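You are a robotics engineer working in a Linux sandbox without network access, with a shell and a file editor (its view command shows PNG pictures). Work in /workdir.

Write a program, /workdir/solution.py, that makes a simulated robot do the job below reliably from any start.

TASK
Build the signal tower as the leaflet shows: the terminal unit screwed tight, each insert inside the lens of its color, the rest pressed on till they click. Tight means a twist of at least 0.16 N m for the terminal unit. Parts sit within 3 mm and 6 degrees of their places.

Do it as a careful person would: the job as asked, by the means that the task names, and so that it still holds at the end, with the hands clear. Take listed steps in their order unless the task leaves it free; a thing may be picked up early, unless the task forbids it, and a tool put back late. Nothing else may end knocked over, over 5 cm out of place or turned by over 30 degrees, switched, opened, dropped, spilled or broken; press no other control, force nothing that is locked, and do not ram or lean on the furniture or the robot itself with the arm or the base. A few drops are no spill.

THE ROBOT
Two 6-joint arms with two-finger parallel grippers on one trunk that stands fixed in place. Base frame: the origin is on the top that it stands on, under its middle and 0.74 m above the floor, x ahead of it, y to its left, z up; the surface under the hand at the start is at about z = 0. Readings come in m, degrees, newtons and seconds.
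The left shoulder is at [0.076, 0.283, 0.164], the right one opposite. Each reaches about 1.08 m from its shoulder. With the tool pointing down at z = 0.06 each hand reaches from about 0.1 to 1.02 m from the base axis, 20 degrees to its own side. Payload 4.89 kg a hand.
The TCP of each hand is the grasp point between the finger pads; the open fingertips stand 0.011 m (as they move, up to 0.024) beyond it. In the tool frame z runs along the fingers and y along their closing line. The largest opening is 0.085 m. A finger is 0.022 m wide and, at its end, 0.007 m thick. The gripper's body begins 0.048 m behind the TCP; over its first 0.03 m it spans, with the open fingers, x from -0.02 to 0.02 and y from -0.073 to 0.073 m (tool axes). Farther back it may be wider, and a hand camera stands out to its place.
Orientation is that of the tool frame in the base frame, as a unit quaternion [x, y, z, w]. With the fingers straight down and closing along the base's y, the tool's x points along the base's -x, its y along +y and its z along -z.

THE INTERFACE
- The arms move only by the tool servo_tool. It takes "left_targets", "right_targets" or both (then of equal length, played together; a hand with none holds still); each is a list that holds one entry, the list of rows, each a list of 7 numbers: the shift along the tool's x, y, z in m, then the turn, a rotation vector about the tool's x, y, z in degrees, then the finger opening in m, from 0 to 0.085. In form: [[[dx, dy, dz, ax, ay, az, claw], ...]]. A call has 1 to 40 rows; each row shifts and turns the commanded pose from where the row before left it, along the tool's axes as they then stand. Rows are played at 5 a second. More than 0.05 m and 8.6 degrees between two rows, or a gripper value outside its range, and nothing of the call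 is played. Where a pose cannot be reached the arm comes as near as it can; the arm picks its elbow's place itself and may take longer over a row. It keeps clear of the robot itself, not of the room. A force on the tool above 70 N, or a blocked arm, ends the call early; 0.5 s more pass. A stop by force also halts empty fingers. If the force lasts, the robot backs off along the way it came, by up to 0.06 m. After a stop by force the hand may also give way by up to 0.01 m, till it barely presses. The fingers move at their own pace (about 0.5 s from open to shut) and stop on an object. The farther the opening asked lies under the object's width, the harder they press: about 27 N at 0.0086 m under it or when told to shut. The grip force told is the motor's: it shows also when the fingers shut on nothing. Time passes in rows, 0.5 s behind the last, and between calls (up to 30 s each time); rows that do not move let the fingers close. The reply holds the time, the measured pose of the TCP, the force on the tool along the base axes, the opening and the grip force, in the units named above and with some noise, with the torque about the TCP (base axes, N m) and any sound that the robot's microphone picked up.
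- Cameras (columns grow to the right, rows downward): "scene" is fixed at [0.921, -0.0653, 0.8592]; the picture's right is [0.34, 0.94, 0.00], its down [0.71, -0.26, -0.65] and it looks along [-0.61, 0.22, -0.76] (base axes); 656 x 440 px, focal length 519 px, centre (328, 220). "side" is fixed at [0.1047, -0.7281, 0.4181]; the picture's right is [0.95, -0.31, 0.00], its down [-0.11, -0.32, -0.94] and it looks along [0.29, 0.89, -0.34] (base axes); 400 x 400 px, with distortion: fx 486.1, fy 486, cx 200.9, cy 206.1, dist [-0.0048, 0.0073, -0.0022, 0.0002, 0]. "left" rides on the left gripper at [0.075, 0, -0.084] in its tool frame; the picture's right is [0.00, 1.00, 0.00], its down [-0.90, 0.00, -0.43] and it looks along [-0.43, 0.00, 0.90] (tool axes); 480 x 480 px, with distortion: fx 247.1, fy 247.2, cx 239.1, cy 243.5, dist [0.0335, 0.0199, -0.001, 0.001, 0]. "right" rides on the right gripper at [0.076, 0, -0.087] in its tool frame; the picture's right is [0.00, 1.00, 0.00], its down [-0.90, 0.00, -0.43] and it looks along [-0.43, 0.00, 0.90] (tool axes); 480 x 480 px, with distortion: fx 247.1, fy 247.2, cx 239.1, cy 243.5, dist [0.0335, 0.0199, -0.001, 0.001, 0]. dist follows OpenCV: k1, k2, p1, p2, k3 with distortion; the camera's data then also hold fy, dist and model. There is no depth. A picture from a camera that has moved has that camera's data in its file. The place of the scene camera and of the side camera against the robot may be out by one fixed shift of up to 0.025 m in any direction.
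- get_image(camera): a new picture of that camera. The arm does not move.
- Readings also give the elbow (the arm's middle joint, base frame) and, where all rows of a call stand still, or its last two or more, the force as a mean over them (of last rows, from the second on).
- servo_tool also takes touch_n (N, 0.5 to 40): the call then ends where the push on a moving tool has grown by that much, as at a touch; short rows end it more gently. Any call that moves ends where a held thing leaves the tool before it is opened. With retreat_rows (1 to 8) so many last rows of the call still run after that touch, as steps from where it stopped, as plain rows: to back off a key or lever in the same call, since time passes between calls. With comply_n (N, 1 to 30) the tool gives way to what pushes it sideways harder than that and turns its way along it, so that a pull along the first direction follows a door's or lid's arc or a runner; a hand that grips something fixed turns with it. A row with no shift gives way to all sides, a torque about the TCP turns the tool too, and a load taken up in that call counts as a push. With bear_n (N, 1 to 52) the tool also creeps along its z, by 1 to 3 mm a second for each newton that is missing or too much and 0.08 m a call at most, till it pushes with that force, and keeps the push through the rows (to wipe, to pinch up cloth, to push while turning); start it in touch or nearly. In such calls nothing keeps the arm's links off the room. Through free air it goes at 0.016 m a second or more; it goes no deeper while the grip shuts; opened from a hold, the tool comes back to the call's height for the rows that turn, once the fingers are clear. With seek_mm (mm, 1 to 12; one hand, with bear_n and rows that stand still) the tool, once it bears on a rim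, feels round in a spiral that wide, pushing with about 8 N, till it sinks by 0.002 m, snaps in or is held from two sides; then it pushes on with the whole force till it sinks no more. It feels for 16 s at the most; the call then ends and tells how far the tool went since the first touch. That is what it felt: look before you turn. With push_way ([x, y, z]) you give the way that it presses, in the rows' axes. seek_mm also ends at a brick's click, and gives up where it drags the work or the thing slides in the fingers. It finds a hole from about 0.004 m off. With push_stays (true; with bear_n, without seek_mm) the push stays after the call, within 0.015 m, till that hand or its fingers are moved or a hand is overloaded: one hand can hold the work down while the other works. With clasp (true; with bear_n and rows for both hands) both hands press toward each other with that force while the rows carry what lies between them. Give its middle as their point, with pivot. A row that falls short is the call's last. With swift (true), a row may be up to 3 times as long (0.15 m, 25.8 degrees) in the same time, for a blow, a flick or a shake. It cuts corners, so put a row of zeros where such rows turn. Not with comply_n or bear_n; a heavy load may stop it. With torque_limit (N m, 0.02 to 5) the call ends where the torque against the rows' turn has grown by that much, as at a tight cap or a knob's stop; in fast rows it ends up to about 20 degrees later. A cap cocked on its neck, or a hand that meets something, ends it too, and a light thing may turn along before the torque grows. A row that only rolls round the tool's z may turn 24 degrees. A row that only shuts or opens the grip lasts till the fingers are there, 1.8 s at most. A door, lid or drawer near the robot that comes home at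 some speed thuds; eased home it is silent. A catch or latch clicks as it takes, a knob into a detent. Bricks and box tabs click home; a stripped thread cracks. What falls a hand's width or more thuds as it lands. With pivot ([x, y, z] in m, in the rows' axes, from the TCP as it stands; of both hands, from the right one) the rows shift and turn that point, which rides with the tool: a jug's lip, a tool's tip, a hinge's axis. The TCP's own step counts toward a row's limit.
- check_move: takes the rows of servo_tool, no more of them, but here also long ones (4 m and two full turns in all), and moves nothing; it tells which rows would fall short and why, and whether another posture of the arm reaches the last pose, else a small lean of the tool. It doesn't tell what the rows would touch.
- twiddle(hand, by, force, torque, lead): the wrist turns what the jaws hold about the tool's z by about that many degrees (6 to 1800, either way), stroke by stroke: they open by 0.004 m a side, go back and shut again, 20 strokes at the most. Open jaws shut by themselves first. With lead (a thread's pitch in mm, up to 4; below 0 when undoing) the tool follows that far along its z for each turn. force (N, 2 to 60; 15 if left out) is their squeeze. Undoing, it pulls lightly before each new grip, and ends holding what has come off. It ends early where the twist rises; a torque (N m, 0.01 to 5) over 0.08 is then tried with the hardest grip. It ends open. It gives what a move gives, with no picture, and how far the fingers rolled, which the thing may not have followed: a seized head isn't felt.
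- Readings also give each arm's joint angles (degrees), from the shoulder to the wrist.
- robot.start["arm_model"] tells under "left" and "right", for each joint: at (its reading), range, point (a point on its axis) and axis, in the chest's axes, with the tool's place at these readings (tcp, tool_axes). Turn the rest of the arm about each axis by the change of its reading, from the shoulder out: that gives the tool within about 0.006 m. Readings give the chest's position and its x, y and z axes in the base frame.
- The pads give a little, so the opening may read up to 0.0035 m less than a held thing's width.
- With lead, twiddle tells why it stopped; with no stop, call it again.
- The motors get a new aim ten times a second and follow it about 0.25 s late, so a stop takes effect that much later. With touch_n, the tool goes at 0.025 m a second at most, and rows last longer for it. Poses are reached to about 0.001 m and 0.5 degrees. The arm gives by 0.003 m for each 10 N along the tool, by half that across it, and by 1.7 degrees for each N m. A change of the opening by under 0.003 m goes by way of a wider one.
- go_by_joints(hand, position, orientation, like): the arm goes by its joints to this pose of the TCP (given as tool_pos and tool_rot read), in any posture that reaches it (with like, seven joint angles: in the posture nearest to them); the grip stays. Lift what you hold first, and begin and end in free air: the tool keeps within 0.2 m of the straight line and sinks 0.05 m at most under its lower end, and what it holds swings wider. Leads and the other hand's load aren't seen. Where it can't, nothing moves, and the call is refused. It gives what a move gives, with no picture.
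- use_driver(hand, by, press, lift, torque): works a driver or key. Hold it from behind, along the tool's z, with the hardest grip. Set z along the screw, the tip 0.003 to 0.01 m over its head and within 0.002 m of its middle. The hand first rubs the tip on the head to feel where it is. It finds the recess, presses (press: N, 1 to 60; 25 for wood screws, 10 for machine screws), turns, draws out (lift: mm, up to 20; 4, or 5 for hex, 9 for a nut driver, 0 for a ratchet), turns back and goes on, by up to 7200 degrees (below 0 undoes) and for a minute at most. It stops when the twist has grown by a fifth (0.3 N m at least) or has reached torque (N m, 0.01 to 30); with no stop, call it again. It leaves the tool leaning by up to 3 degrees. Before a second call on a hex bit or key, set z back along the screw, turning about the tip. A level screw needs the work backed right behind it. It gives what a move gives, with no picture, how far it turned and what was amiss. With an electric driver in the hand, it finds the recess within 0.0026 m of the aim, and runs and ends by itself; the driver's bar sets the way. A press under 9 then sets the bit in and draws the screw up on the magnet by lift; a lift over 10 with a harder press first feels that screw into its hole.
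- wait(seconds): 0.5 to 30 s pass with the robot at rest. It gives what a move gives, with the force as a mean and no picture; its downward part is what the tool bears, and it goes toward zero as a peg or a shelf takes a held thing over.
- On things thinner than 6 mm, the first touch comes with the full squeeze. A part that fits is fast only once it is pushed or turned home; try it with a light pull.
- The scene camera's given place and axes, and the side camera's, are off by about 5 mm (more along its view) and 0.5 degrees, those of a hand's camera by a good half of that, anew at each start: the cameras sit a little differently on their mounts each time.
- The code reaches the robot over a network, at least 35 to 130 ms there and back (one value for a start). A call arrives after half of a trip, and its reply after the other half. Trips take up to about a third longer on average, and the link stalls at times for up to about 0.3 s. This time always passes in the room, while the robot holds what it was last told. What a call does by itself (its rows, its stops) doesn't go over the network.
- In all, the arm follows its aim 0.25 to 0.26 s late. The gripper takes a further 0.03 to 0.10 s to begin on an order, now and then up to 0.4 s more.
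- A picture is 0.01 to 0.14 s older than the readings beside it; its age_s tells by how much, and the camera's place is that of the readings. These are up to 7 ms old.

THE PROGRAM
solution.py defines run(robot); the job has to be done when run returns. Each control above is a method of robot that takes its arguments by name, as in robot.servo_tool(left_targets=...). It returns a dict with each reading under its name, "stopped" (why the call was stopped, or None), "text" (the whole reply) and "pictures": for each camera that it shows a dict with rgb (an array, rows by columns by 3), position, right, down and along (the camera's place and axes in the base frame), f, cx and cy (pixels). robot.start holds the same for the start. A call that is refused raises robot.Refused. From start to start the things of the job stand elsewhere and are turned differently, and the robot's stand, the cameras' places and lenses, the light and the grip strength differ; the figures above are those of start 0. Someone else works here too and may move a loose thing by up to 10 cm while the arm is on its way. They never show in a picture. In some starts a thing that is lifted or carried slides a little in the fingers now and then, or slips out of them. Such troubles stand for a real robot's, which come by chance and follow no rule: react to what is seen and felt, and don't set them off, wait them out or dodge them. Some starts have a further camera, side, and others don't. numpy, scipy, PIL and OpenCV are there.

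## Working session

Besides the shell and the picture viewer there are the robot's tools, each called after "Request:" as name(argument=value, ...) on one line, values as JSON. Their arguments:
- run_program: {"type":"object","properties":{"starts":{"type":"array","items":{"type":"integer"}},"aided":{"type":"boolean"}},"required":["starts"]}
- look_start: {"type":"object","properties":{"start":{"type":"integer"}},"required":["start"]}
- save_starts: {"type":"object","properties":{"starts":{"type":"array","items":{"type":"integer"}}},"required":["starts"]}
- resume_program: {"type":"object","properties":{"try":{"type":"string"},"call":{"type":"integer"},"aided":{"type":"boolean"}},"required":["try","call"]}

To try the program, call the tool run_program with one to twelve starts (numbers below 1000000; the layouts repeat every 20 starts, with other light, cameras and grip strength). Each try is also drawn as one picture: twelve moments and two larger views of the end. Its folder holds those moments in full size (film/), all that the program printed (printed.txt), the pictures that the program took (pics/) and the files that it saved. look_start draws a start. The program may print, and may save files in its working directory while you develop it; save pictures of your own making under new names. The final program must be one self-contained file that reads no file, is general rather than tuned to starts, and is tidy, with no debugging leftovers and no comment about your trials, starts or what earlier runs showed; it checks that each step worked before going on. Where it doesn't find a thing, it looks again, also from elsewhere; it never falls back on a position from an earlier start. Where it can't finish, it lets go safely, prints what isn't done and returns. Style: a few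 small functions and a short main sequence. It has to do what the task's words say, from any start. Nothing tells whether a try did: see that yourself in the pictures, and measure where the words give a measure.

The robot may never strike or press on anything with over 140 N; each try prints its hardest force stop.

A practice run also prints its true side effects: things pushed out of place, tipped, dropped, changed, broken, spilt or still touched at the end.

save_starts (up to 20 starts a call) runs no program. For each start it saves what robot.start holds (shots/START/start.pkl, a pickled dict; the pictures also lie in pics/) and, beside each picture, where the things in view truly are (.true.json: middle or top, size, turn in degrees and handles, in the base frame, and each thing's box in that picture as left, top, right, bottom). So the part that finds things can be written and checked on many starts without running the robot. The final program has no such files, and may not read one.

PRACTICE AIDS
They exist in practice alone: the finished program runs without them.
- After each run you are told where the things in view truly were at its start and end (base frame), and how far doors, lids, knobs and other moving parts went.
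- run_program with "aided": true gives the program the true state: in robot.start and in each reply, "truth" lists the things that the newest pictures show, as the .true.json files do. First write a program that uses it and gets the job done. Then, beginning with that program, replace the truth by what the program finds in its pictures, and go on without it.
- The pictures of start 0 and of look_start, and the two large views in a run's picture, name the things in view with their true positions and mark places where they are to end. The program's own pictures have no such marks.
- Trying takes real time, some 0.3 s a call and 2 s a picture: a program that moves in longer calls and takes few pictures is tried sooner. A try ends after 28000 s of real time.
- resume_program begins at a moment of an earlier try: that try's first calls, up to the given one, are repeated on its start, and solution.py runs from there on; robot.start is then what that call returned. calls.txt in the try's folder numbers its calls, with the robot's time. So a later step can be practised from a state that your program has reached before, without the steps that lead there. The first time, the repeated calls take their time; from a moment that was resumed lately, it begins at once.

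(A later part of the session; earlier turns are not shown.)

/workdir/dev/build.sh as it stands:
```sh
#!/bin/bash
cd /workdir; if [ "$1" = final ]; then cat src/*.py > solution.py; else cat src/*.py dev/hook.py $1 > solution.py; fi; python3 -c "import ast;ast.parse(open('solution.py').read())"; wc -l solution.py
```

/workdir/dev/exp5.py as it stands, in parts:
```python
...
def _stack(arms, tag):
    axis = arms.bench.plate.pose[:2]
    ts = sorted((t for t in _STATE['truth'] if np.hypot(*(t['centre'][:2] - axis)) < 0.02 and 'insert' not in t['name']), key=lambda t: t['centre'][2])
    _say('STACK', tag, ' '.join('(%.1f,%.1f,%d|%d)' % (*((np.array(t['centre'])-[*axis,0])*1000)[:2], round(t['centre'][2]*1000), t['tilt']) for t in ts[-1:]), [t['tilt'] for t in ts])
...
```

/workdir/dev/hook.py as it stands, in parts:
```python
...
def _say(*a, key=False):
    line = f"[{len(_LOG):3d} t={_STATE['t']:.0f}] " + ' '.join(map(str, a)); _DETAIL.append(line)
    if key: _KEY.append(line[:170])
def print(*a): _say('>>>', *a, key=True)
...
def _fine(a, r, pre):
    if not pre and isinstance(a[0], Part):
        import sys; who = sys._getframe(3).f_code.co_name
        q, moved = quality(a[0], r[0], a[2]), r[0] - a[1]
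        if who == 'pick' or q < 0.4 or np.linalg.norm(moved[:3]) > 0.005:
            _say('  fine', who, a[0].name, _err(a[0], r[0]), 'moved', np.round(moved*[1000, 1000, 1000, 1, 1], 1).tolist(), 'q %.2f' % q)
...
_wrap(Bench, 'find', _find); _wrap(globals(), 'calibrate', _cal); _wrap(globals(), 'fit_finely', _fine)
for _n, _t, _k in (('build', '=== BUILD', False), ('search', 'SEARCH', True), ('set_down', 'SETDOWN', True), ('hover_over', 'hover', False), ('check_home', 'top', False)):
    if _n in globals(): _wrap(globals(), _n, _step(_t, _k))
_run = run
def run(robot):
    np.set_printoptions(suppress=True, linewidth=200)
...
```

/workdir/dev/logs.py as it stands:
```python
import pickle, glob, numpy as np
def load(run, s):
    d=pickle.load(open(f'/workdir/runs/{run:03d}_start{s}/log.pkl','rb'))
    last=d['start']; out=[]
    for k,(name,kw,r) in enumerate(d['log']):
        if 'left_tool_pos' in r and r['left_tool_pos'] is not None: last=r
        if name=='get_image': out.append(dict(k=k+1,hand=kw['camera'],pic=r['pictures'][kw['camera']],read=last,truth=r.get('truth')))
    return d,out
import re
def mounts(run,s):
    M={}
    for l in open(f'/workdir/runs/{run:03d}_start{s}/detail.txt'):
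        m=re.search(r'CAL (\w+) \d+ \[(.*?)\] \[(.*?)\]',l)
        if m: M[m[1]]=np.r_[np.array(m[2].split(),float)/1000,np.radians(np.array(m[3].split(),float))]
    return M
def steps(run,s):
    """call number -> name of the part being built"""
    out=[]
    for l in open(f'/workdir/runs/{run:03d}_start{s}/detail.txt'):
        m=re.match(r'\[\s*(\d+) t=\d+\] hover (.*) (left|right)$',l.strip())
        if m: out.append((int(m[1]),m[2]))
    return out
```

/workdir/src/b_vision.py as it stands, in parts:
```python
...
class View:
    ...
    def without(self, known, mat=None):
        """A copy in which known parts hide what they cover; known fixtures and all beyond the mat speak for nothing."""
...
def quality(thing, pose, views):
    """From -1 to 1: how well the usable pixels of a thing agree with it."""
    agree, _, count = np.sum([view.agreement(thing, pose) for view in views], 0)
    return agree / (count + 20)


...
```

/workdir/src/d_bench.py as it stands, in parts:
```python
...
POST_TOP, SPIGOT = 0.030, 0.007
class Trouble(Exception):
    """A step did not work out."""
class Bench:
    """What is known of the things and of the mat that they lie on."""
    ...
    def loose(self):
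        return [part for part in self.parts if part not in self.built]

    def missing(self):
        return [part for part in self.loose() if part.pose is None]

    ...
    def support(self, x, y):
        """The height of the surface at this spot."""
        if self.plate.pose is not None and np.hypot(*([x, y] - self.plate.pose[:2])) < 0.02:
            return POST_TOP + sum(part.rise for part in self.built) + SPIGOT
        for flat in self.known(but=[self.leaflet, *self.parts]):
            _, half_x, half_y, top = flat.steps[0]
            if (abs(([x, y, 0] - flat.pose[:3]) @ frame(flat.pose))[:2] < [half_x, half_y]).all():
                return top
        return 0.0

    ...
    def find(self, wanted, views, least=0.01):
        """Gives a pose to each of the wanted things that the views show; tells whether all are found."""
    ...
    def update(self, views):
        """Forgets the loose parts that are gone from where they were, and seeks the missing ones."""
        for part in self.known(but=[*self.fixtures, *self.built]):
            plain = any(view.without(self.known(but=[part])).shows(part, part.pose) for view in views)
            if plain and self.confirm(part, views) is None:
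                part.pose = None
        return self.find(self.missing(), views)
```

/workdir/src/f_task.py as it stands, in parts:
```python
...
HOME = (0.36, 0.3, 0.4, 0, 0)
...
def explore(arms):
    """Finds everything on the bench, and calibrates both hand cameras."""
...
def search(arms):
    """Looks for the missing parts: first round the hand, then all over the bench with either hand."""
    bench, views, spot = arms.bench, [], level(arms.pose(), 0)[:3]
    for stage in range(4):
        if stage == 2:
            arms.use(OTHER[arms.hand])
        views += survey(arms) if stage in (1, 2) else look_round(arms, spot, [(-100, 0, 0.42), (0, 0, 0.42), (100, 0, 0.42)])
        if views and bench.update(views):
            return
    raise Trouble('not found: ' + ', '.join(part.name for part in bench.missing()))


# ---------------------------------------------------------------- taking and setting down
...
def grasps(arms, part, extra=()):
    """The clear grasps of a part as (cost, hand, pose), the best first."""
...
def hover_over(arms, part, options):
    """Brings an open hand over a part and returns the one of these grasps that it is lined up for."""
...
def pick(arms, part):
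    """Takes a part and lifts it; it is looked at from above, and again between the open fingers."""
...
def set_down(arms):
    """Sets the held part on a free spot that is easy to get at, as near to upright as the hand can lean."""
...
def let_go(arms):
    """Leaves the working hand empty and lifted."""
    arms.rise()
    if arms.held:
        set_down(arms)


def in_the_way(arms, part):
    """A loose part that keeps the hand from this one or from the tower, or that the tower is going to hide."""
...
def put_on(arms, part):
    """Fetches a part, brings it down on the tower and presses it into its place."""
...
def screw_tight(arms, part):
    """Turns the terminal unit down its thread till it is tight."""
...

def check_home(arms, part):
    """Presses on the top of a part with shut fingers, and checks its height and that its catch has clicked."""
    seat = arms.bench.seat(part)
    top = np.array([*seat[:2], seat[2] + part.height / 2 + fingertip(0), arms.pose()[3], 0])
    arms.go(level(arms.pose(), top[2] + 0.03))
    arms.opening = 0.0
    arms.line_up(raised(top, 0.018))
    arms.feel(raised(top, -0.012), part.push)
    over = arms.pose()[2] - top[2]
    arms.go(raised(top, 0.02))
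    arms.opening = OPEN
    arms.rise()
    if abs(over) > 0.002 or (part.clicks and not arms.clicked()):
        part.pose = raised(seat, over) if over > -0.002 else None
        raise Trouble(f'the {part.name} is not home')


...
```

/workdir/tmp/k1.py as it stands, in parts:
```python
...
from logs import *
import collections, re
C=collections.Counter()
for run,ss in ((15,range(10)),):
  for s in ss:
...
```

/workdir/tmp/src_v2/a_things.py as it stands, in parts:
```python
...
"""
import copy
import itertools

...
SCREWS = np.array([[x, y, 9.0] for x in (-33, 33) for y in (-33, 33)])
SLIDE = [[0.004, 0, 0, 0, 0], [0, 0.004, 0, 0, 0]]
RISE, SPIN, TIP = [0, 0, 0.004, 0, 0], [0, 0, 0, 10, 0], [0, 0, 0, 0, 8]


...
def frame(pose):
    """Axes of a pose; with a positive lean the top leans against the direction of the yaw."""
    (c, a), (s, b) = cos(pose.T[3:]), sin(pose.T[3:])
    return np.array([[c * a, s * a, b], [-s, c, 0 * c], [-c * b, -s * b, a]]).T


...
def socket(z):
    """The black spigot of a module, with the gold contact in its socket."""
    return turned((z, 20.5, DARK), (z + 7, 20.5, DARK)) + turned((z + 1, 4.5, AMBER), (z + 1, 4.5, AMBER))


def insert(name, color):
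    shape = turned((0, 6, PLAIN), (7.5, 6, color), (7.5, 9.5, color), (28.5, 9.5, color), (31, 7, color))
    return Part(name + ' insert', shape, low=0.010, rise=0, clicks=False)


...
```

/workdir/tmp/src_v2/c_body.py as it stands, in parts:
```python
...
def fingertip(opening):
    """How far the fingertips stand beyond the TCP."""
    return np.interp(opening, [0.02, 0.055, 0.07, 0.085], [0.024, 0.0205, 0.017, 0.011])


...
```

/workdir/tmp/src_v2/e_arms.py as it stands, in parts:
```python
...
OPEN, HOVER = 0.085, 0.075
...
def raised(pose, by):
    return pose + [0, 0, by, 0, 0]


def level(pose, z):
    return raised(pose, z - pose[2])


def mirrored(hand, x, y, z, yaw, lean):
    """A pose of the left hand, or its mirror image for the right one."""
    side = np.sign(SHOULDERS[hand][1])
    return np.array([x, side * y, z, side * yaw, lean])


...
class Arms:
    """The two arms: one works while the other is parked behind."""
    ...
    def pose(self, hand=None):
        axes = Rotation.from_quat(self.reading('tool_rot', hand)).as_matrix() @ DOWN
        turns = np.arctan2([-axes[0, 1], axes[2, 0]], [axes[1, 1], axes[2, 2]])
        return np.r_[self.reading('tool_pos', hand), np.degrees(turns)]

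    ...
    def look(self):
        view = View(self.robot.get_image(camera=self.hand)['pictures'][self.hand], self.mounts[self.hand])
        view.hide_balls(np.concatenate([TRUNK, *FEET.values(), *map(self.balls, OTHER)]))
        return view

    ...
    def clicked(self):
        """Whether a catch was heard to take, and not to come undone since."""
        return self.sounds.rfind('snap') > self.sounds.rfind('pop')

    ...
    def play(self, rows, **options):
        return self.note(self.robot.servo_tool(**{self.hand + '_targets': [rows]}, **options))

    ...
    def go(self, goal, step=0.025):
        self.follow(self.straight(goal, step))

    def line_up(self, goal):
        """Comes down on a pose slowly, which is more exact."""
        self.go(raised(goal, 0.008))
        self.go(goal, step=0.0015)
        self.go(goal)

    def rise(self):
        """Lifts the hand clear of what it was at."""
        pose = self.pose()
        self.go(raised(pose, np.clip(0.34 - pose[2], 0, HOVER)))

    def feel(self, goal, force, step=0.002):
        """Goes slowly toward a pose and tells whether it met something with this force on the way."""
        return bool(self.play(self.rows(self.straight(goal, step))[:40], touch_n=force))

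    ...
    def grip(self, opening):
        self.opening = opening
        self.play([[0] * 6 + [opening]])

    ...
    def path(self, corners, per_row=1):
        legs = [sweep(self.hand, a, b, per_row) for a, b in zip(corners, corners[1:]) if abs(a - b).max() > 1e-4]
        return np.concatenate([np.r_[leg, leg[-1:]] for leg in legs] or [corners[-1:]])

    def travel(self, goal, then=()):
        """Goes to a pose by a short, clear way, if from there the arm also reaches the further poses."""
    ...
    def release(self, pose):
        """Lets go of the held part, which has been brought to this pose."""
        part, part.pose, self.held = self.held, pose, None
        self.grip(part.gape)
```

```bash
cd /workdir && for s in 12 9 17 4; do echo == $s; grep -h "STACK\|heard" runs/021_start$s/detail.txt | cut -c1-130; done; grep -n "" runs/021_start17/detail.txt | sed -n '/red lens is not home/,+25p' | cut -c1-220 | head -40;  grep -B14 "red lens is not home" runs/021_start17/detail.txt | cut -c1-220
```

```text
== 12
[157 t=340] servo_tool {'touch_n': 20} [309.6, 149.9, 102.9] F [0.6, -0.3, 12.4] w 0.0538 ['heard: snap']
[166 t=353] STACK green lens seen [ 0.1 -0.1] q 0.86 (0.5,-0.1,92|0) [0, 0]
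[170 t=359] STACK tilted by 3.2 (0.5,-0.1,92|0) [0, 0]
[178 t=370] STACK green lens seen [-0.3 -0. ] q 0.86 (0.5,-0.1,92|0) [0, 0]
[218 t=428] servo_tool {'touch_n': 20} [310.5, 150.5, 162.2] F [-1.0, -1.1, -0.3] w 0.0534 ['heard: snap', 'stopped in row 13 (rig
[227 t=441] STACK amber lens seen [-0.3 -0.2] q 0.82 (0.5,-0.1,136|0) [0, 0, 0]
[231 t=447] STACK tilted by 3.5 (0.5,-0.1,136|0) [0, 0, 0]
[239 t=458] STACK amber lens seen [-0.1 -0.1] q 0.81 (0.5,-0.1,136|0) [0, 0, 0]
[279 t=518] servo_tool {'touch_n': 20} [310.0, 150.1, 189.6] F [-0.6, -1.6, 10.8] w 0.0532 ['heard: snap']
[288 t=531] STACK red lens seen [0.2 0.1] q 0.89 (0.5,-0.1,180|0) [0, 0, 0, 0]
[292 t=537] STACK tilted by 4.3 (1.5,-0.1,180|1) [0, 1, 1, 1]
[300 t=548] STACK red lens seen [0.2 0.5] q 0.89 (0.5,-0.1,180|0) [0, 0, 0, 0]
[316 t=575] servo_tool {'touch_n': 20} [312.3, 150.0, 227.0] F [0.8, 0.6, 0.6] w 0.0534 ['heard: snap', 'stopped in row 19 (right 
[325 t=587] STACK buzzer seen [ 0.9 -0.1] q 0.88 (0.5,-0.1,217|0) [0, 0, 0, 0, 0]
[329 t=593] STACK tilted by 8.7 (-7.5,-1.1,218|3) [0, 3, 3, 3, 3]
[337 t=604] STACK buzzer seen [-4.4 -1.1] q 0.87 (-4.5,-1.1,217|2) [0, 2, 2, 2, 2]
[352 t=625] STACK buzzer seen [ 0.  -0.8] q 0.89 (0.5,-0.1,217|0) [0, 0, 0, 0, 0]
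[368 t=650] servo_tool {'touch_n': 20} [310.5, 150.8, 251.7] F [-0.7, -1.9, 14.5] w 0.0535 ['heard: snap']
[377 t=663] STACK top cap seen [0.2 0.2] q 0.96 (1.5,0.9,238|0) [0, 0, 0, 0, 0, 0]
[381 t=670] STACK tilted by 8.1 (-5.5,1.9,239|2) [0, 2, 2, 2, 2, 2]
[389 t=680] STACK top cap seen [-5.1  1.2] q 0.96 (-4.5,1.9,239|2) [0, 2, 2, 2, 2, 2]
[404 t=699] STACK top cap seen [-0.3 -0.2] q 0.96 (0.5,-0.1,238|0) [0, 0, 0, 0, 0, 0]
== 9
[155 t=338] servo_tool {'touch_n': 20} [260.8, 101.2, 102.1] F [-6.6, -3.1, 12.3] w 0.0531 ['heard: snap']
[164 t=350] STACK green lens seen [-0.4  0.2] q 0.86 (-0.4,-0.4,92|0) [0, 0]
[168 t=356] STACK tilted by 2.3 (-0.4,-0.4,92|0) [0, 0]
[176 t=366] STACK green lens seen [-0.  -0.3] q 0.87 (-0.4,-0.4,92|0) [0, 0]
[217 t=425] servo_tool {'touch_n': 20} [260.6, 100.5, 146.1] F [-1.8, -3.6, 16.3] w 0.0536 ['heard: snap']
[226 t=437] STACK amber lens seen [-0.2 -0. ] q 0.80 (-0.4,-0.4,136|0) [0, 0, 0]
[230 t=443] STACK tilted by 3.2 (0.6,-0.4,136|1) [0, 1, 1]
[238 t=454] STACK amber lens seen [-0.1 -0.1] q 0.81 (-0.4,-0.4,136|0) [0, 0, 0]
[278 t=510] servo_tool {'touch_n': 20} [260.6, 100.4, 190.1] F [-2.1, -2.0, 16.0] w 0.0532 ['heard: snap']
[287 t=523] STACK red lens seen [-0.2  0.1] q 0.86 (-0.4,-0.4,180|0) [0, 0, 0, 0]
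[291 t=529] STACK tilted by 5.6 (-2.4,-1.4,180|1) [0, 1, 1, 1]
[299 t=539] STACK red lens seen [-0.6  0.2] q 0.87 (-0.4,-0.4,180|0) [0, 0, 0, 0]
[315 t=563] servo_tool {'touch_n': 20} [261.4, 100.6, 224.8] F [-1.4, -2.9, 14.9] w 0.0536 ['heard: snap']
[324 t=575] STACK buzzer seen [-2.6 -4.3] q 0.87 (-3.4,-3.4,217|2) [0, 2, 2, 2, 2]
[339 t=598] STACK buzzer seen [-0.3  0.8] q 0.87 (-0.4,0.6,217|0) [0, 0, 0, 0, 0]
[343 t=603] STACK tilted by 5.0 (-5.4,3.6,218|3) [0, 2, 3, 3, 3]
[351 t=614] STACK buzzer seen [-4.3  4.9] q 0.87 (-4.4,3.6,218|2) [0, 2, 2, 2, 2]
[366 t=634] STACK buzzer seen [-0.3 -0.3] q 0.88 (-0.4,-0.4,217|0) [0, 0, 0, 0, 0]
[382 t=658] servo_tool {'touch_n': 20} [260.2, 101.1, 252.3] F [-2.1, -3.0, 15.4] w 0.0535 ['heard: snap']
[391 t=670] STACK top cap seen [-0.1  0. ] q 0.96 (-0.4,0.6,238|0) [0, 0, 0, 0, 0, 0]
[395 t=675] STACK tilted by 8.8 (5.6,6.6,239|3) [0, 3, 3, 3, 3, 3]
[403 t=685] STACK top cap seen [2.5 3.6] q 0.94 (4.6,7.6,239|3) [0, 3, 3, 3, 3, 3]
[418 t=705] STACK top cap seen [ 0.1 -0.2] q 0.96 (-0.4,-0.4,238|0) [0, 0, 0, 0, 0, 0]
== 17
[149 t=316] servo_tool {'touch_n': 20} [309.7, 49.5, 102.0] F [-6.7, -5.3, 15.1] w 0.053 ['heard: snap']
[158 t=328] STACK green lens seen [-0.2  0.4] q 0.85 (0.0,0.2,92|0) [0, 0]
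[162 t=334] STACK tilted by 2.5 (0.0,0.2,92|0) [0, 0]
[170 t=345] STACK green lens seen [0.2 0.2] q 0.84 (0.0,0.2,92|0) [0, 0]
[210 t=401] servo_tool {'touch_n': 20} [309.7, 49.9, 146.6] F [-1.6, -1.9, 10.3] w 0.0536 ['heard: snap']
[219 t=413] STACK amber lens seen [-0.3  0.3] q 0.81 (0.0,0.2,136|0) [0, 0, 0]
[223 t=419] STACK tilted by 5.4 (1.0,0.2,136|1) [0, 1, 1]
[231 t=429] STACK amber lens seen [ 1.1 -0.3] q 0.79 (1.0,0.2,136|1) [0, 1, 1]
[271 t=483] servo_tool {'touch_n': 20} [310.5, 51.0, 190.0] F [1.4, -1.5, 13.1] w 0.0537 ['heard: snap']
[280 t=495] STACK red lens seen [-0.3  0.1] q 0.86 (0.0,0.2,180|0) [0, 0, 0, 0]
[284 t=502] STACK tilted by 7.9 (-6.0,-5.8,181|5) [0, 5, 5, 5]
[306 t=529] servo_tool {} [302.4, 41.0, 271.4] F [0.3, 0.1, -0.8] w 0.0536 ['heard: pop']
[306 t=529] heard pop
[336 t=586] servo_tool {'touch_n': 20} [310.8, 50.6, 190.3] F [-0.8, -0.7, 1.7] w 0.054 ['heard: snap', 'stopped in row 19 (right 
[345 t=597] STACK red lens seen [0.4 0.9] q 0.85 (0.0,0.2,180|0) [0, 0, 0, 0]
[349 t=604] STACK tilted by 5.9 (1.0,3.2,180|2) [0, 2, 2, 2]
[357 t=614] STACK red lens seen [1.3 3.1] q 0.86 (1.0,2.2,180|1) [0, 1, 1, 1]
[372 t=633] STACK red lens seen [0.8 0.7] q 0.84 (0.0,1.2,180|0) [0, 0, 0, 0]
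[388 t=659] servo_tool {'touch_n': 20} [314.4, 48.8, 225.8] F [1.6, -2.6, 14.7] w 0.054 ['heard: snap']
[397 t=671] STACK buzzer seen [ 0.9 -0.2] q 0.87 (0.0,0.2,217|0) [0, 0, 0, 0, 0]
[401 t=677] STACK tilted by 8.7 (1.0,-6.8,218|3) [0, 3, 3, 3, 3]
[409 t=688] STACK buzzer seen [ 1.5 -5.3] q 0.88 (1.0,-4.8,217|2) [0, 2, 2, 2, 2]
[424 t=709] STACK buzzer seen [-0.5 -0. ] q 0.88 (0.0,0.2,217|0) [0, 0, 0, 0, 0]
[440 t=732] servo_tool {'touch_n': 20} [310.8, 50.2, 251.7] F [-3.0, -2.3, 13.1] w 0.0535 ['heard: snap']
[449 t=744] STACK top cap seen [ 0.5 -0.1] q 0.95 (1.0,0.2,238|0) [0, 0, 0, 0, 0, 0]
[453 t=750] STACK tilted by 10.3 (7.0,-5.8,239|3) [0, 3, 3, 3, 3, 3]
[461 t=759] STACK top cap seen [ 4.7 -6.9] q 0.95 (6.0,-4.8,239|3) [0, 3, 3, 3, 3, 3]
[476 t=777] STACK top cap seen [1.1 0.8] q 0.95 (1.0,1.2,239|1) [0, 1, 1, 1, 1, 1]
== 4
[141 t=315] servo_tool {'touch_n': 20} [310.6, -49.3, 101.5] F [-3.6, -2.5, 14.9] w 0.0531 ['heard: snap']
[150 t=328] STACK green lens seen [-0.   0.4] q 0.87 (-0.3,-0.3,92|0) [0, 0]
[154 t=334] STACK tilted by 2.8 (-0.3,-0.3,92|0) [0, 0]
[162 t=344] STACK green lens seen [ 0.1 -0. ] q 0.86 (-0.3,-0.3,92|0) [0, 0]
[215 t=420] servo_tool {'touch_n': 20} [310.3, -49.9, 146.4] F [-0.4, 0.8, 14.6] w 0.0535 ['heard: snap']
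[224 t=432] STACK amber lens seen [-0.1  0.3] q 0.81 (-0.3,-0.3,136|0) [0, 0, 0]
[228 t=438] STACK tilted by 5.7 (-2.3,-0.3,136|2) [0, 2, 2]
[236 t=449] STACK amber lens seen [-0.3 -0.1] q 0.80 (-0.3,-0.3,136|0) [0, 0, 0]
[276 t=508] servo_tool {'touch_n': 20} [310.9, -49.3, 190.5] F [-2.5, -2.3, 12.6] w 0.0529 ['heard: snap']
[285 t=521] STACK red lens seen [0.1 0.1] q 0.87 (-0.3,-0.3,180|0) [0, 0, 0, 0]
[289 t=527] STACK tilted by 4.2 (2.7,0.7,180|2) [0, 2, 2, 2]
[297 t=538] STACK red lens seen [2.9 1.1] q 0.88 (2.7,0.7,180|1) [0, 1, 1, 1]
[312 t=559] STACK red lens seen [-0.5  0.4] q 0.87 (-0.3,-0.3,180|0) [0, 0, 0, 0]
[331 t=598] servo_tool {'touch_n': 20} [310.2, -49.5, 224.3] F [-0.7, 1.6, 16.0] w 0.054 ['heard: snap']
[340 t=611] STACK buzzer seen [-0.2 -0.2] q 0.86 (-0.3,-0.3,217|0) [0, 0, 0, 0, 0]
[342 t=614] servo_tool {} [309.1, -49.7, 223.4] F [0.4, 0.3, -0.6] w 0.0536 ['heard: pop']
[342 t=614] heard pop
[344 t=617] STACK tilted by 6.8 (5.7,-3.3,219|3) [0, 2, 3, 3, 3]
[349 t=626] servo_tool {'touch_n': 20} [309.6, -49.8, 260.5] F [-0.5, -0.3, 1.7] w 0.0001 ['heard: snap', 'stopped in row 15 (left
[352 t=628] STACK buzzer seen [ 5.1 -3.4] q 0.87 (4.7,-3.3,218|2) [0, 2, 2, 2, 2]
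[367 t=648] STACK buzzer seen [ 0.3 -0.2] q 0.62 (-0.3,-0.3,217|0) [0, 0, 0, 0, 0]
[383 t=673] servo_tool {'touch_n': 20} [310.4, -50.8, 251.4] F [-1.6, 2.1, 15.2] w 0.0537 ['heard: snap']
[392 t=685] STACK top cap seen [-0.4 -0.6] q 0.96 (-0.3,-0.3,238|0) [0, 0, 0, 0, 0, 0]
[396 t=691] STACK tilted by 10.5 (-7.3,4.7,239|3) [0, 3, 3, 3, 3, 3]
[404 t=701] STACK top cap seen [-6.2  3.1] q 0.96 (-5.3,3.7,239|2) [0, 2, 2, 2, 2, 2]
[419 t=721] STACK top cap seen [0.1 0.6] q 0.95 (-0.3,0.7,238|0) [0, 0, 0, 0, 0, 0]
91:[291 t=512] >>> the red lens is not home; trying again
92:[292 t=512] hover red lens  right
93:[294 t=515]   hover -> right [ 0.31    0.0498  0.1923 45.      0.    ]
94:[295 t=515]   fine confirm red lens [303.9, 44.5, 182.1] err [-1.1, -0.5, 1.1] true tilt 3 moved [-6.0, -5.3, 0.0, 0.0, 0.0] q 0.84
95:[295 t=515]   find red lens [302.9, 42.9, 186.5] err [-2.1, -2.1, 5.5] true tilt 3
96:[295 t=515] >>> the red lens is not where it was; trying again
97:[296 t=518] hover red lens  right
98:[298 t=520]   hover -> right [ 0.3029  0.0429  0.1967 45.      0.    ]
99:[302 t=525] servo_tool {'touch_n': 5} [301.1, 45.3, 197.6] F [-0.3, -0.4, 1.2] w 0.077 []
100:[306 t=529] servo_tool {} [302.4, 41.0, 271.4] F [0.3, 0.1, -0.8] w 0.0536 ['heard: pop']
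101:[306 t=529] heard pop
102:[312 t=538] servo_tool {'touch_n': 20} [313.1, 52.3, 198.3] F [1.9, 2.0, 1.8] w 0.0536 ['stopped in row 18 (right hand): TOUCH']
103:[312 t=538]     TRACK slide red lens [-3.9  0.3 16.4  2.7] -> [-3.7 -0.2 15.4 13. ] tcp [313.  52. 198.] 20
104:[313 t=555] servo_tool {'bear_n': 20, 'seek_mm': 4} [313.4, 55.9, 197.1] F [-0.3, -0.7, 5.0] w 0.0536 ['the right tool went since the first touch: [0.0008, 0.0039, -0.0009]']
105:[313 t=555] >>> the red lens does not go into its place; trying again
106:[314 t=556] SETDOWN red lens right
107:[316 t=559]     TRACK slide red lens [-3.7 -0.2 15.4 13. ] -> [-4.1 -0.2 14.7 10.3] tcp [ 268. -135.  115.] 
108:[318 t=563] servo_tool {'touch_n': 3} [270.0, -134.7, 45.1] F [0.1, 0.3, 0.0] w 0.0536 ['stopped in row 9 (right hand): TOUCH']
109:[320 t=565] hover red lens  right
110:[322 t=567]   hover -> right [ 0.268  -0.136   0.0357 30.      0.    ]
111:[323 t=567]   fine confirm red lens [272.8, -132.9, 25.5] err [-0.2, 0.1, -0.5] moved [4.8, 3.1, 0.0, 0.0, 0.0] q 0.86
112:[326 t=572] servo_tool {'touch_n': 5} [272.4, -132.3, 36.6] F [0.0, 0.0, 0.0] w 0.0772 []
113:[336 t=586] servo_tool {'touch_n': 20} [310.8, 50.6, 190.3] F [-0.8, -0.7, 1.7] w 0.054 ['heard: snap', 'stopped in row 19 (right hand): TOUCH']
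114:[337 t=587] top red lens  right
115:[342 t=595] servo_tool {'touch_n': 20} [310.3, 50.8, 229.0] F [0.0, -0.8, 0.3] w 0.0 ['stopped in row 15 (right hand): TOUCH']
116:[345 t=597] STACK red lens seen [0.4 0.9] q 0.85 (0.0,0.2,180|0) [0, 0, 0, 0]
[247 t=451] servo_tool {'touch_n': 7} [310.3, 51.5, 189.4] F [0.5, 0.0, 1.3] w 0.0188 ['stopped in row 18 (right hand): TOUCH']
[248 t=452] top red insert  right
[253 t=459] servo_tool {'touch_n': 7} [310.8, 49.3, 209.2] F [-0.2, -1.5, -0.1] w 0.0 ['stopped in row 12 (right hand): TOUCH']
[255 t=461] === BUILD red lens  right
[255 t=461] hover red lens  right
[257 t=464]   hover -> right [ 0.156  -0.008   0.0357 60.      0.    ]
[261 t=469] servo_tool {'touch_n': 5} [156.6, -7.5, 33.1] F [-0.1, 0.6, 0.3] w 0.0773 []
[271 t=483] servo_tool {'touch_n': 20} [310.5, 51.0, 190.0] F [1.4, -1.5, 13.1] w 0.0537 ['heard: snap']
[272 t=485] top red lens  right
[277 t=493] servo_tool {'touch_n': 20} [310.7, 49.4, 229.1] F [-1.5, 1.5, 1.0] w 0.0 ['stopped in row 16 (right hand): TOUCH']
[280 t=495] STACK red lens seen [-0.3  0.1] q 0.86 (0.0,0.2,180|0) [0, 0, 0, 0]
[284 t=502] STACK tilted by 7.9 (-6.0,-5.8,181|5) [0, 5, 5, 5]
[284 t=502] top red lens  right
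[289 t=510] servo_tool {'touch_n': 20} [310.6, 50.4, 231.6] F [0.3, 0.7, 1.3] w 0.0001 ['stopped in row 14 (right hand): TOUCH']
[291 t=512] >>> the red lens is not home; trying again
```

```bash
cd /workdir && grep -B6 -A12 "^\[128 t=288\] >>>" runs/021_start17/detail.txt | cut -c1-200; grep -B6 -A12 "^\[ 79 t=130\] >>>" runs/021_start9/detail.txt | cut -c1-200; grep -A8 "BUILD buzzer" runs/021_start9/detail.txt | cut -c1-200; grep -n "RISE\|TIP\b" src/*.py
```

```text
[123 t=281] servo_tool {'touch_n': 7} [309.2, 50.7, 120.9] F [-0.6, -0.4, 1.3] w 0.0002 ['stopped in row 12 (right hand): TOUCH']
[125 t=283] === BUILD green lens  right
[125 t=283] hover green lens  right
[127 t=288]   hover -> right [ 0.2654 -0.1679  0.0357 30.      0.    ]
[128 t=288]   fine confirm green lens [310.0, -130.5, 25.5] err [-4.0, -3.5, -0.5] moved [44.6, 37.4, 0.0, 0.0, 0.0] q 0.84
[128 t=288]   find green lens [310.8, -130.2, 25.5] err [-3.2, -3.2, -0.5]
[128 t=288] >>> the green lens is not where it was; trying again
[129 t=290] hover green lens  right
[131 t=293]   hover -> right [ 0.3108 -0.1302  0.0357 30.      0.    ]
[132 t=293]   fine confirm green lens [333.1, -111.7, 25.5] err [0.1, 0.3, -0.5] moved [22.4, 18.5, 0.0, 0.0, 0.0] q 0.86
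[132 t=293]   find green lens [333.6, -111.1, 25.5] err [0.6, 0.9, -0.5]
[132 t=293] >>> the green lens is not where it was; trying again
[133 t=295] hover green lens  right
[135 t=299]   hover -> right [ 0.3336 -0.1111  0.0357 30.      0.    ]
[139 t=303] servo_tool {'touch_n': 5} [333.1, -110.2, 37.2] F [0.1, -0.6, -0.1] w 0.0768 []
[149 t=316] servo_tool {'touch_n': 20} [309.7, 49.5, 102.0] F [-6.7, -5.3, 15.1] w 0.053 ['heard: snap']
[150 t=318] top green lens  right
[155 t=326] servo_tool {'touch_n': 20} [310.3, 49.5, 141.2] F [-0.2, -1.5, 0.7] w 0.0 ['stopped in row 14 (right hand): TOUCH']
[158 t=328] STACK green lens seen [-0.2  0.4] q 0.85 (0.0,0.2,92|0) [0, 0]
[ 71 t=94]   find top cap [370.8, -239.9, 10.0] err [1.8, 0.1, 0.0]
[ 71 t=94] === BUILD terminal unit  right
[ 71 t=94] hover terminal unit  right
[ 73 t=124]   hover -> right [ 0.2424 -0.1088  0.0277 45.      0.    ]
[ 77 t=129] servo_tool {'touch_n': 5} [241.1, -110.1, 28.1] F [-0.4, 0.7, 1.2] w 0.0772 []
[ 79 t=130]   fine confirm terminal unit [373.3, -90.0, 21.5] err [217.3, -2.0, -0.5] moved [132.4, 19.3, 0.0, 0.0, 0.0] q 0.00
[ 79 t=130] >>> the terminal unit is not between the fingers; trying again
[ 80 t=131] hover terminal unit  right
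[ 82 t=135]   hover -> right [ 0.2409 -0.1093  0.0277 45.      0.    ]
[ 83 t=135]   fine confirm terminal unit [289.4, 167.2, 21.5] err [133.4, 255.2, -0.5] moved [48.6, 276.5, 0.0, 0.0, 0.0] q 0.00
[ 83 t=135]   find terminal unit [156.4, -88.2, 21.5] err [0.4, -0.2, -0.5]
[ 83 t=135] >>> the terminal unit is not where it was; trying again
[ 84 t=137] hover terminal unit  right
[ 86 t=141]   hover -> right [ 0.1564 -0.0882  0.0277 45.      0.    ]
[ 90 t=146] servo_tool {'touch_n': 5} [157.2, -87.4, 28.2] F [0.2, -1.0, 0.0] w 0.0771 []
[100 t=160] servo_tool {'touch_n': 7} [260.2, 100.2, 63.6] F [1.3, 0.5, 1.4] w 0.0537 ['stopped in row 15 (right hand): TOUCH']
[101 t=164] servo_tool {'bear_n': 7, 'seek_mm': 4} [260.2, 100.1, 63.6] F [0.5, 0.8, -0.6] w 0.0537 ['the right tool went since the first touch: [0.0, -0.0001, 0.0]', 'stopped in row 2 (right hand): i
[104 t=195] twiddle {'hand': 'right', 'by': 540, 'force': 15, 'torque': 0.25, 'lead': 2.0} [260.0, 100.2, 61.4] F [0.9, 0.7, 0.1] w 0.0662 ['fingers rolled: 540.0', 'strokes: 4']
[105 t=240] twiddle {'hand': 'right', 'by': 540, 'force': 15, 'torque': 0.25, 'lead': 2.0} [260.6, 99.4, 60.0] F [-0.1, 0.0, -0.3] w 0.0666 ['fingers rolled: 494.0', 'strokes: 5', 'stopped: the twist 
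[299 t=539] === BUILD buzzer  right
[299 t=539] hover buzzer  right
[301 t=543]   hover -> right [  0.5117   0.1403   0.0257 120.       0.    ]
[305 t=548] servo_tool {'touch_n': 5} [512.2, 137.8, 24.8] F [0.2, 0.1, 0.2] w 0.0775 []
[315 t=563] servo_tool {'touch_n': 20} [261.4, 100.6, 224.8] F [-1.4, -2.9, 14.9] w 0.0536 ['heard: snap']
[316 t=564] top buzzer  right
[321 t=573] servo_tool {'touch_n': 20} [260.3, 100.9, 260.2] F [0.8, -0.7, -0.4] w 0.0 ['stopped in row 14 (right hand): TOUCH']
[324 t=575] STACK buzzer seen [-2.6 -4.3] q 0.87 (-3.4,-3.4,217|2) [0, 2, 2, 2, 2]
[324 t=575] hover buzzer  right
src/a_things.py:22:RISE, SPIN, TIP = [0, 0, 0.004, 0, 0], [0, 0, 0, 10, 0], [0, 0, 0, 0, 8]
```

```bash
cd /workdir && python3 - <<'EOF'
import sys; sys.path.insert(0,'dev')
from logs import *
from scipy.spatial.transform import Rotation
d,P=load(21,9)
for k in range(300,325):
    name,kw,r=d['log'][k]
    if name=='check_move': continue
    if r.get('right_tool_pos') is None: p=last
    else: p=last=np.array(r['right_tool_pos'])
    b=[t for t in r.get('truth') or [] if t['name']=='buzzer']
    ls=[t for t in r.get('truth') or [] if t['name']=='lens module']
    top=max(ls,key=lambda t:t['centre'][2]) if ls else None
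    print(k+1,name[:5],np.round(p*1000,1),r.get('right_width'),[(np.round((t['centre']-p)*1000,1).tolist(),t['tilt']) for t in b], top and (np.round(np.array(top['centre'])*1000).tolist(),top['tilt']), r.get('right_ft_force'))
EOF
```

```text
301 servo [511.1 140.4 100.1] 0.0853 [([-0.1, -1.4, -81.1], 0)] ([260.0, 100.0, 180.0], 0) [0.3, -0.4, 0.2]
302 get_i [511.1 140.4 100.1] None [([-0.1, -1.4, -81.1], 0)] ([260.0, 100.0, 180.0], 0) None
303 servo [510.8 140.4 100.3] 0.0775 [([0.2, -1.4, -81.3], 0)] ([260.0, 100.0, 180.0], 0) [0.3, -0.8, 0.4]
304 servo [512.3 138.2  81.8] 0.0775 [([-1.3, 0.8, -62.8], 0)] ([260.0, 100.0, 180.0], 0) [0.5, 0.3, 0.5]
305 servo [512.2 137.8  24.8] 0.0775 [([-1.2, 1.2, -5.8], 0)] ([260.0, 100.0, 180.0], 0) [0.2, 0.1, 0.2]
306 servo [511.4 138.4  26.7] 0.0775 [([-0.4, 0.6, -7.7], 0)] ([260.0, 100.0, 180.0], 0) [0.6, 0.9, -0.6]
307 get_i [511.4 138.4  26.7] None [([-0.4, 0.6, -7.7], 0)] ([260.0, 100.0, 180.0], 0) None
308 servo [511.4 138.4  26.8] 0.0536 [([-0.4, 0.6, -7.8], 0)] ([260.0, 100.0, 180.0], 0) [-0.1, 0.1, 1.0]
309 servo [511.4 139.2 101.2] 0.0536 [([-0.4, 0.8, -8.2], 0)] ([260.0, 100.0, 180.0], 0) [-0.8, -0.7, -0.8]
311 servo [259.5 100.2 300.8] 0.0536 [([-0.5, 0.8, -7.8], 0)] ([260.0, 100.0, 180.0], 0) [-0.2, -0.2, -0.4]
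312 servo [259.8 101.8 261.3] 0.0536 [([0.2, 0.2, -8.3], 0)] ([260.0, 100.0, 180.0], 0) [-0.4, -0.7, -0.6]
313 servo [260.8  99.4 255. ] 0.0536 [([0.2, 0.6, -8.0], 0)] ([260.0, 100.0, 180.0], 0) [0.2, 0.2, -1.4]
314 servo [260.3 100.2 255.3] 0.0536 [([-0.3, 0.8, -8.3], 0)] ([260.0, 100.0, 180.0], 0) [-0.5, 0.4, -0.6]
315 servo [261.4 100.6 224.8] 0.0536 [([-0.4, 0.4, -7.8], 1)] ([261.0, 101.0, 180.0], 1) [-1.4, -2.9, 14.9]
316 servo [261.4 100.6 224.9] 0.0777 [([-5.4, -5.6, -5.9], 1)] ([256.0, 96.0, 182.0], 1) [0.0, -0.2, -0.2]
317 servo [260.1 101.9 283.9] 0.0777 [([-4.1, -6.9, -64.9], 1)] ([256.0, 96.0, 182.0], 1) [0.0, 0.0, 0.2]
318 servo [260.6 100.1 285. ] 0.0 [([-4.6, -5.1, -66.0], 1)] ([256.0, 96.0, 182.0], 1) [0.4, 0.4, 1.1]
319 servo [260.7  99.  276.7] 0.0 [([-4.7, -4.0, -57.7], 1)] ([256.0, 96.0, 182.0], 1) [-0.8, -0.1, 0.0]
320 servo [260.8 101.1 276.9] 0.0 [([-4.8, -6.1, -57.9], 1)] ([256.0, 96.0, 182.0], 1) [-0.5, 0.1, -0.1]
321 servo [260.3 100.9 260.2] 0.0 [([-3.3, -3.9, -43.2], 2)] ([258.0, 97.0, 180.0], 2) [0.8, -0.7, -0.4]
322 servo [260.1  99.6 278.6] 0.0 [([-3.1, -2.6, -61.6], 2)] ([258.0, 97.0, 180.0], 2) [0.1, 0.3, -0.3]
323 servo [260.3 100.4 340.8] 0.0852 [([-3.3, -3.4, -123.8], 2)] ([258.0, 97.0, 180.0], 2) [-0.5, -0.3, 0.1]
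324 get_i [260.3 100.4 340.8] None [([-3.3, -3.4, -123.8], 2)] ([258.0, 97.0, 180.0], 2) None
```

```bash
cd /workdir && python3 - <<'EOF'
p='src/a_things.py'; s=open(p).read()
s=s.replace('''SLIDE = [[0.004, 0, 0, 0, 0], [0, 0.004, 0, 0, 0]]
RISE, SPIN, TIP = [0, 0, 0.004, 0, 0], [0, 0, 0, 10, 0], [0, 0, 0, 0, 8]
''','''SLIDE, SPIN = [[0.004, 0, 0, 0, 0], [0, 0.004, 0, 0, 0]], [0, 0, 0, 10, 0]
''')
open(p,'w').write(s)

p='src/d_bench.py'; s=open(p).read()
s=s.replace("for part in self.built) + SPIGOT\n","for part in self.built) + SPIGOT / 2\n")
s=s.replace('''        return self.find(self.missing(), views)
''','''        return self.find(self.missing(), views)

    def check_insert(self, views):
        """Counts a bare insert as missing again if the views show that it has been knocked out of its socket."""
        for part in self.built[-1:]:
            if not part.rise and quality(part, part.pose, [view.without(self.loose()) for view in views]) < -0.3:
                self.built.pop().pose = None
''')
open(p,'w').write(s)

p='src/e_arms.py'; s=open(p).read()
s=s.replace('''        """Lets go of the held part, which has been brought to this pose."""
''','''        """Eases the push on the held part, which has been brought to this pose, and lets go."""
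        self.grip(0.0)
''')
open(p,'w').write(s)

p='src/f_task.py'; s=open(p).read()
s=s.replace('''        if views and bench.update(views):
            return
''','''        if views and bench.update(views):
            bench.check_insert(views)
            if bench.find(bench.missing(), views):
                return
''')
old=s[s.index("def check_home(arms, part):"):]
new='''def press_top(arms, part):
    """Presses on a part with shut fingers and returns by how much its top stands too high."""
    seat = arms.bench.seat(part)
    top = np.array([*seat[:2], seat[2] + part.height / 2 + fingertip(0), arms.pose()[3], 0])
    arms.go(level(arms.pose(), top[2] + 0.03))
    arms.opening = 0.0
    arms.line_up(raised(top, 0.018))
    arms.feel(raised(top, -0.012), part.push)
    over = arms.pose()[2] - top[2]
    arms.go(raised(top, 0.02))
    arms.opening = OPEN
    arms.rise()
    return over


def straighten(arms, part):
    """Looks whether the tower leans; if so, centres its top part between the fingers and tells that it did."""
    off = (fit_finely(part, part.pose, [arms.look()], SLIDE) - part.pose)[:3]
    if np.linalg.norm(off) < 0.0015:
        return False
    across = [grasp for grasp in grasps(arms, part) if abs(frame(grasp[2])[:, 1] @ off) > 0.98 * np.linalg.norm(off)]
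    arms.line_up(hover_over(arms, part, across))
    arms.grip(2 * part.radius - 0.002)
    arms.grip(part.gape)
    return True


def check_home(arms, part):
    """Makes sure that a part stands straight, at its height, and that its catch has clicked."""
    part.pose = arms.bench.seat(part)
    over = press_top(arms, part)
    for _ in range(3):
        if not (part.clicks and over > -0.002 and straighten(arms, part)):
            break
        over = press_top(arms, part)
    if abs(over) > 0.002 or (part.clicks and not arms.clicked()):
        part.pose = raised(part.pose, over) if over > -0.002 else None
        raise Trouble(f'the {part.name} is not home')


def next_step(arms):
    """Fits the next part of the leaflet, or moves one that is in its way."""
    bench = arms.bench
    if bench.missing():
        search(arms)
    part = bench.loose()[0]
    other = in_the_way(arms, part)
    if other:
        pick(arms, other)
        set_down(arms)
        return
    put_on(arms, part)
    if not bench.built:
        screw_tight(arms, part)
    check_home(arms, part)
    bench.built.append(part)


def build(arms):
    """Does step after step; one that goes wrong is begun anew with an empty hand."""
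    bench, tries, troubled = arms.bench, collections.Counter(), False
    while bench.loose():
        tries[len(bench.built)] += 1
        if tries[len(bench.built)] > 12:
            raise Trouble(f'the {bench.loose()[0].name} could not be fitted')
        try:
            if troubled:
                let_go(arms)
            next_step(arms)
            troubled = False
        except (Trouble, arms.robot.Refused) as trouble:
            print(f'{trouble}; trying again')
            troubled = True


def withdraw(arms):
    """Sets down what the hand still holds, at worst right where it is, and takes the hand away from the work."""
    for right_here in (False, False, True):
        try:
            if right_here and arms.held:
                arms.feel(level(arms.pose(), 0.02), 3, step=0.015)
                arms.release(None)
            let_go(arms)
            arms.opening = OPEN
            arms.travel(mirrored(arms.hand, *HOME))
            return
        except (Trouble, arms.robot.Refused) as trouble:
            print(trouble)


def run(robot):
    bench = Bench()
    arms = Arms(robot, bench)
    try:
        explore(arms)
        build(arms)
        print('The signal tower is built.')
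    except (Trouble, robot.Refused) as trouble:
        print(f'Stopped: {trouble}. Not fitted: {", ".join(part.name for part in bench.loose())}.')
    withdraw(arms)
'''
s=s.replace(old,new)
open(p,'w').write(s)
p='src/a_things.py'; s=open(p).read()
s=s.replace("import copy\n","import collections\nimport copy\n")
open(p,'w').write(s)

p='dev/hook.py'; s=open(p).read()
s=s.replace("('build', '=== BUILD', False)","('put_on', '=== PUT ON', False)").replace("('check_home', 'top', False)","('press_top', 'top', False)")
s=s.replace("_run = run\n",'''def _stack(arms, tag, key=False):
    axis = arms.bench.plate.pose[:2]
    ts = sorted((t for t in _STATE['truth'] or [] if np.hypot(*(t['centre'][:2] - axis)) < 0.02 and 'insert' not in t['name']), key=lambda t: t['centre'][2])
    _say('STACK', tag, ' '.join('(%.1f,%.1f,%d|%d)' % (*((np.array(t['centre'])-[*axis,0])*1000)[:2], round(t['centre'][2]*1000), t['tilt']) for t in ts[-1:]), [t['tilt'] for t in ts], key=key)
_ff = fit_finely
def fit_finely(thing, pose, views, steps, **k):
    import sys
    r = _ff(thing, pose, views, steps, **k)
    if sys._getframe(1).f_code.co_name == 'straighten':
        _stack(_STATE['arms'], '%s seen %s q %.2f' % (thing.name, np.round((r - pose)[:2]*1000, 1), quality(thing, r, views)), key=np.hypot(*(r - pose)[:2]) > 0.0015)
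    return r
_run = run
''').replace("sys._getframe(3).f_code.co_name","sys._getframe(5).f_code.co_name")
open(p,'w').write(s)
EOF
cat > dev/exp6.py <<'EOF'
_RNG = np.random.default_rng(int(_time.time()*1000) % 100000)
_follow = Arms.follow; _DROPS = collections.Counter()
def _follow2(s, poses):
    if s.held and len(poses) > 3 and _DROPS[s.held.name] < 1 and _RNG.random() < 0.27:
        k = int(_RNG.integers(1, min(len(poses), 36))); _DROPS[s.held.name] += 1
        rows = s.rows(poses[:k + 1]); rows[-1][6] = 2 * s.held.radius + 0.008
        rows += [[0]*6 + [rows[-1][6]], [0]*7]
        _say('DROP', s.held.name, np.round(poses[k][:3]*1000), 'tower', np.round(s.bench.plate.pose[:2]*1000), key=True)
        s.play(rows); s.play([[0]*7])
    _follow(s, poses)
Arms.follow = _follow2
EOF
dev/build.sh dev/exp6.py
```

```text
1171 solution.py
```

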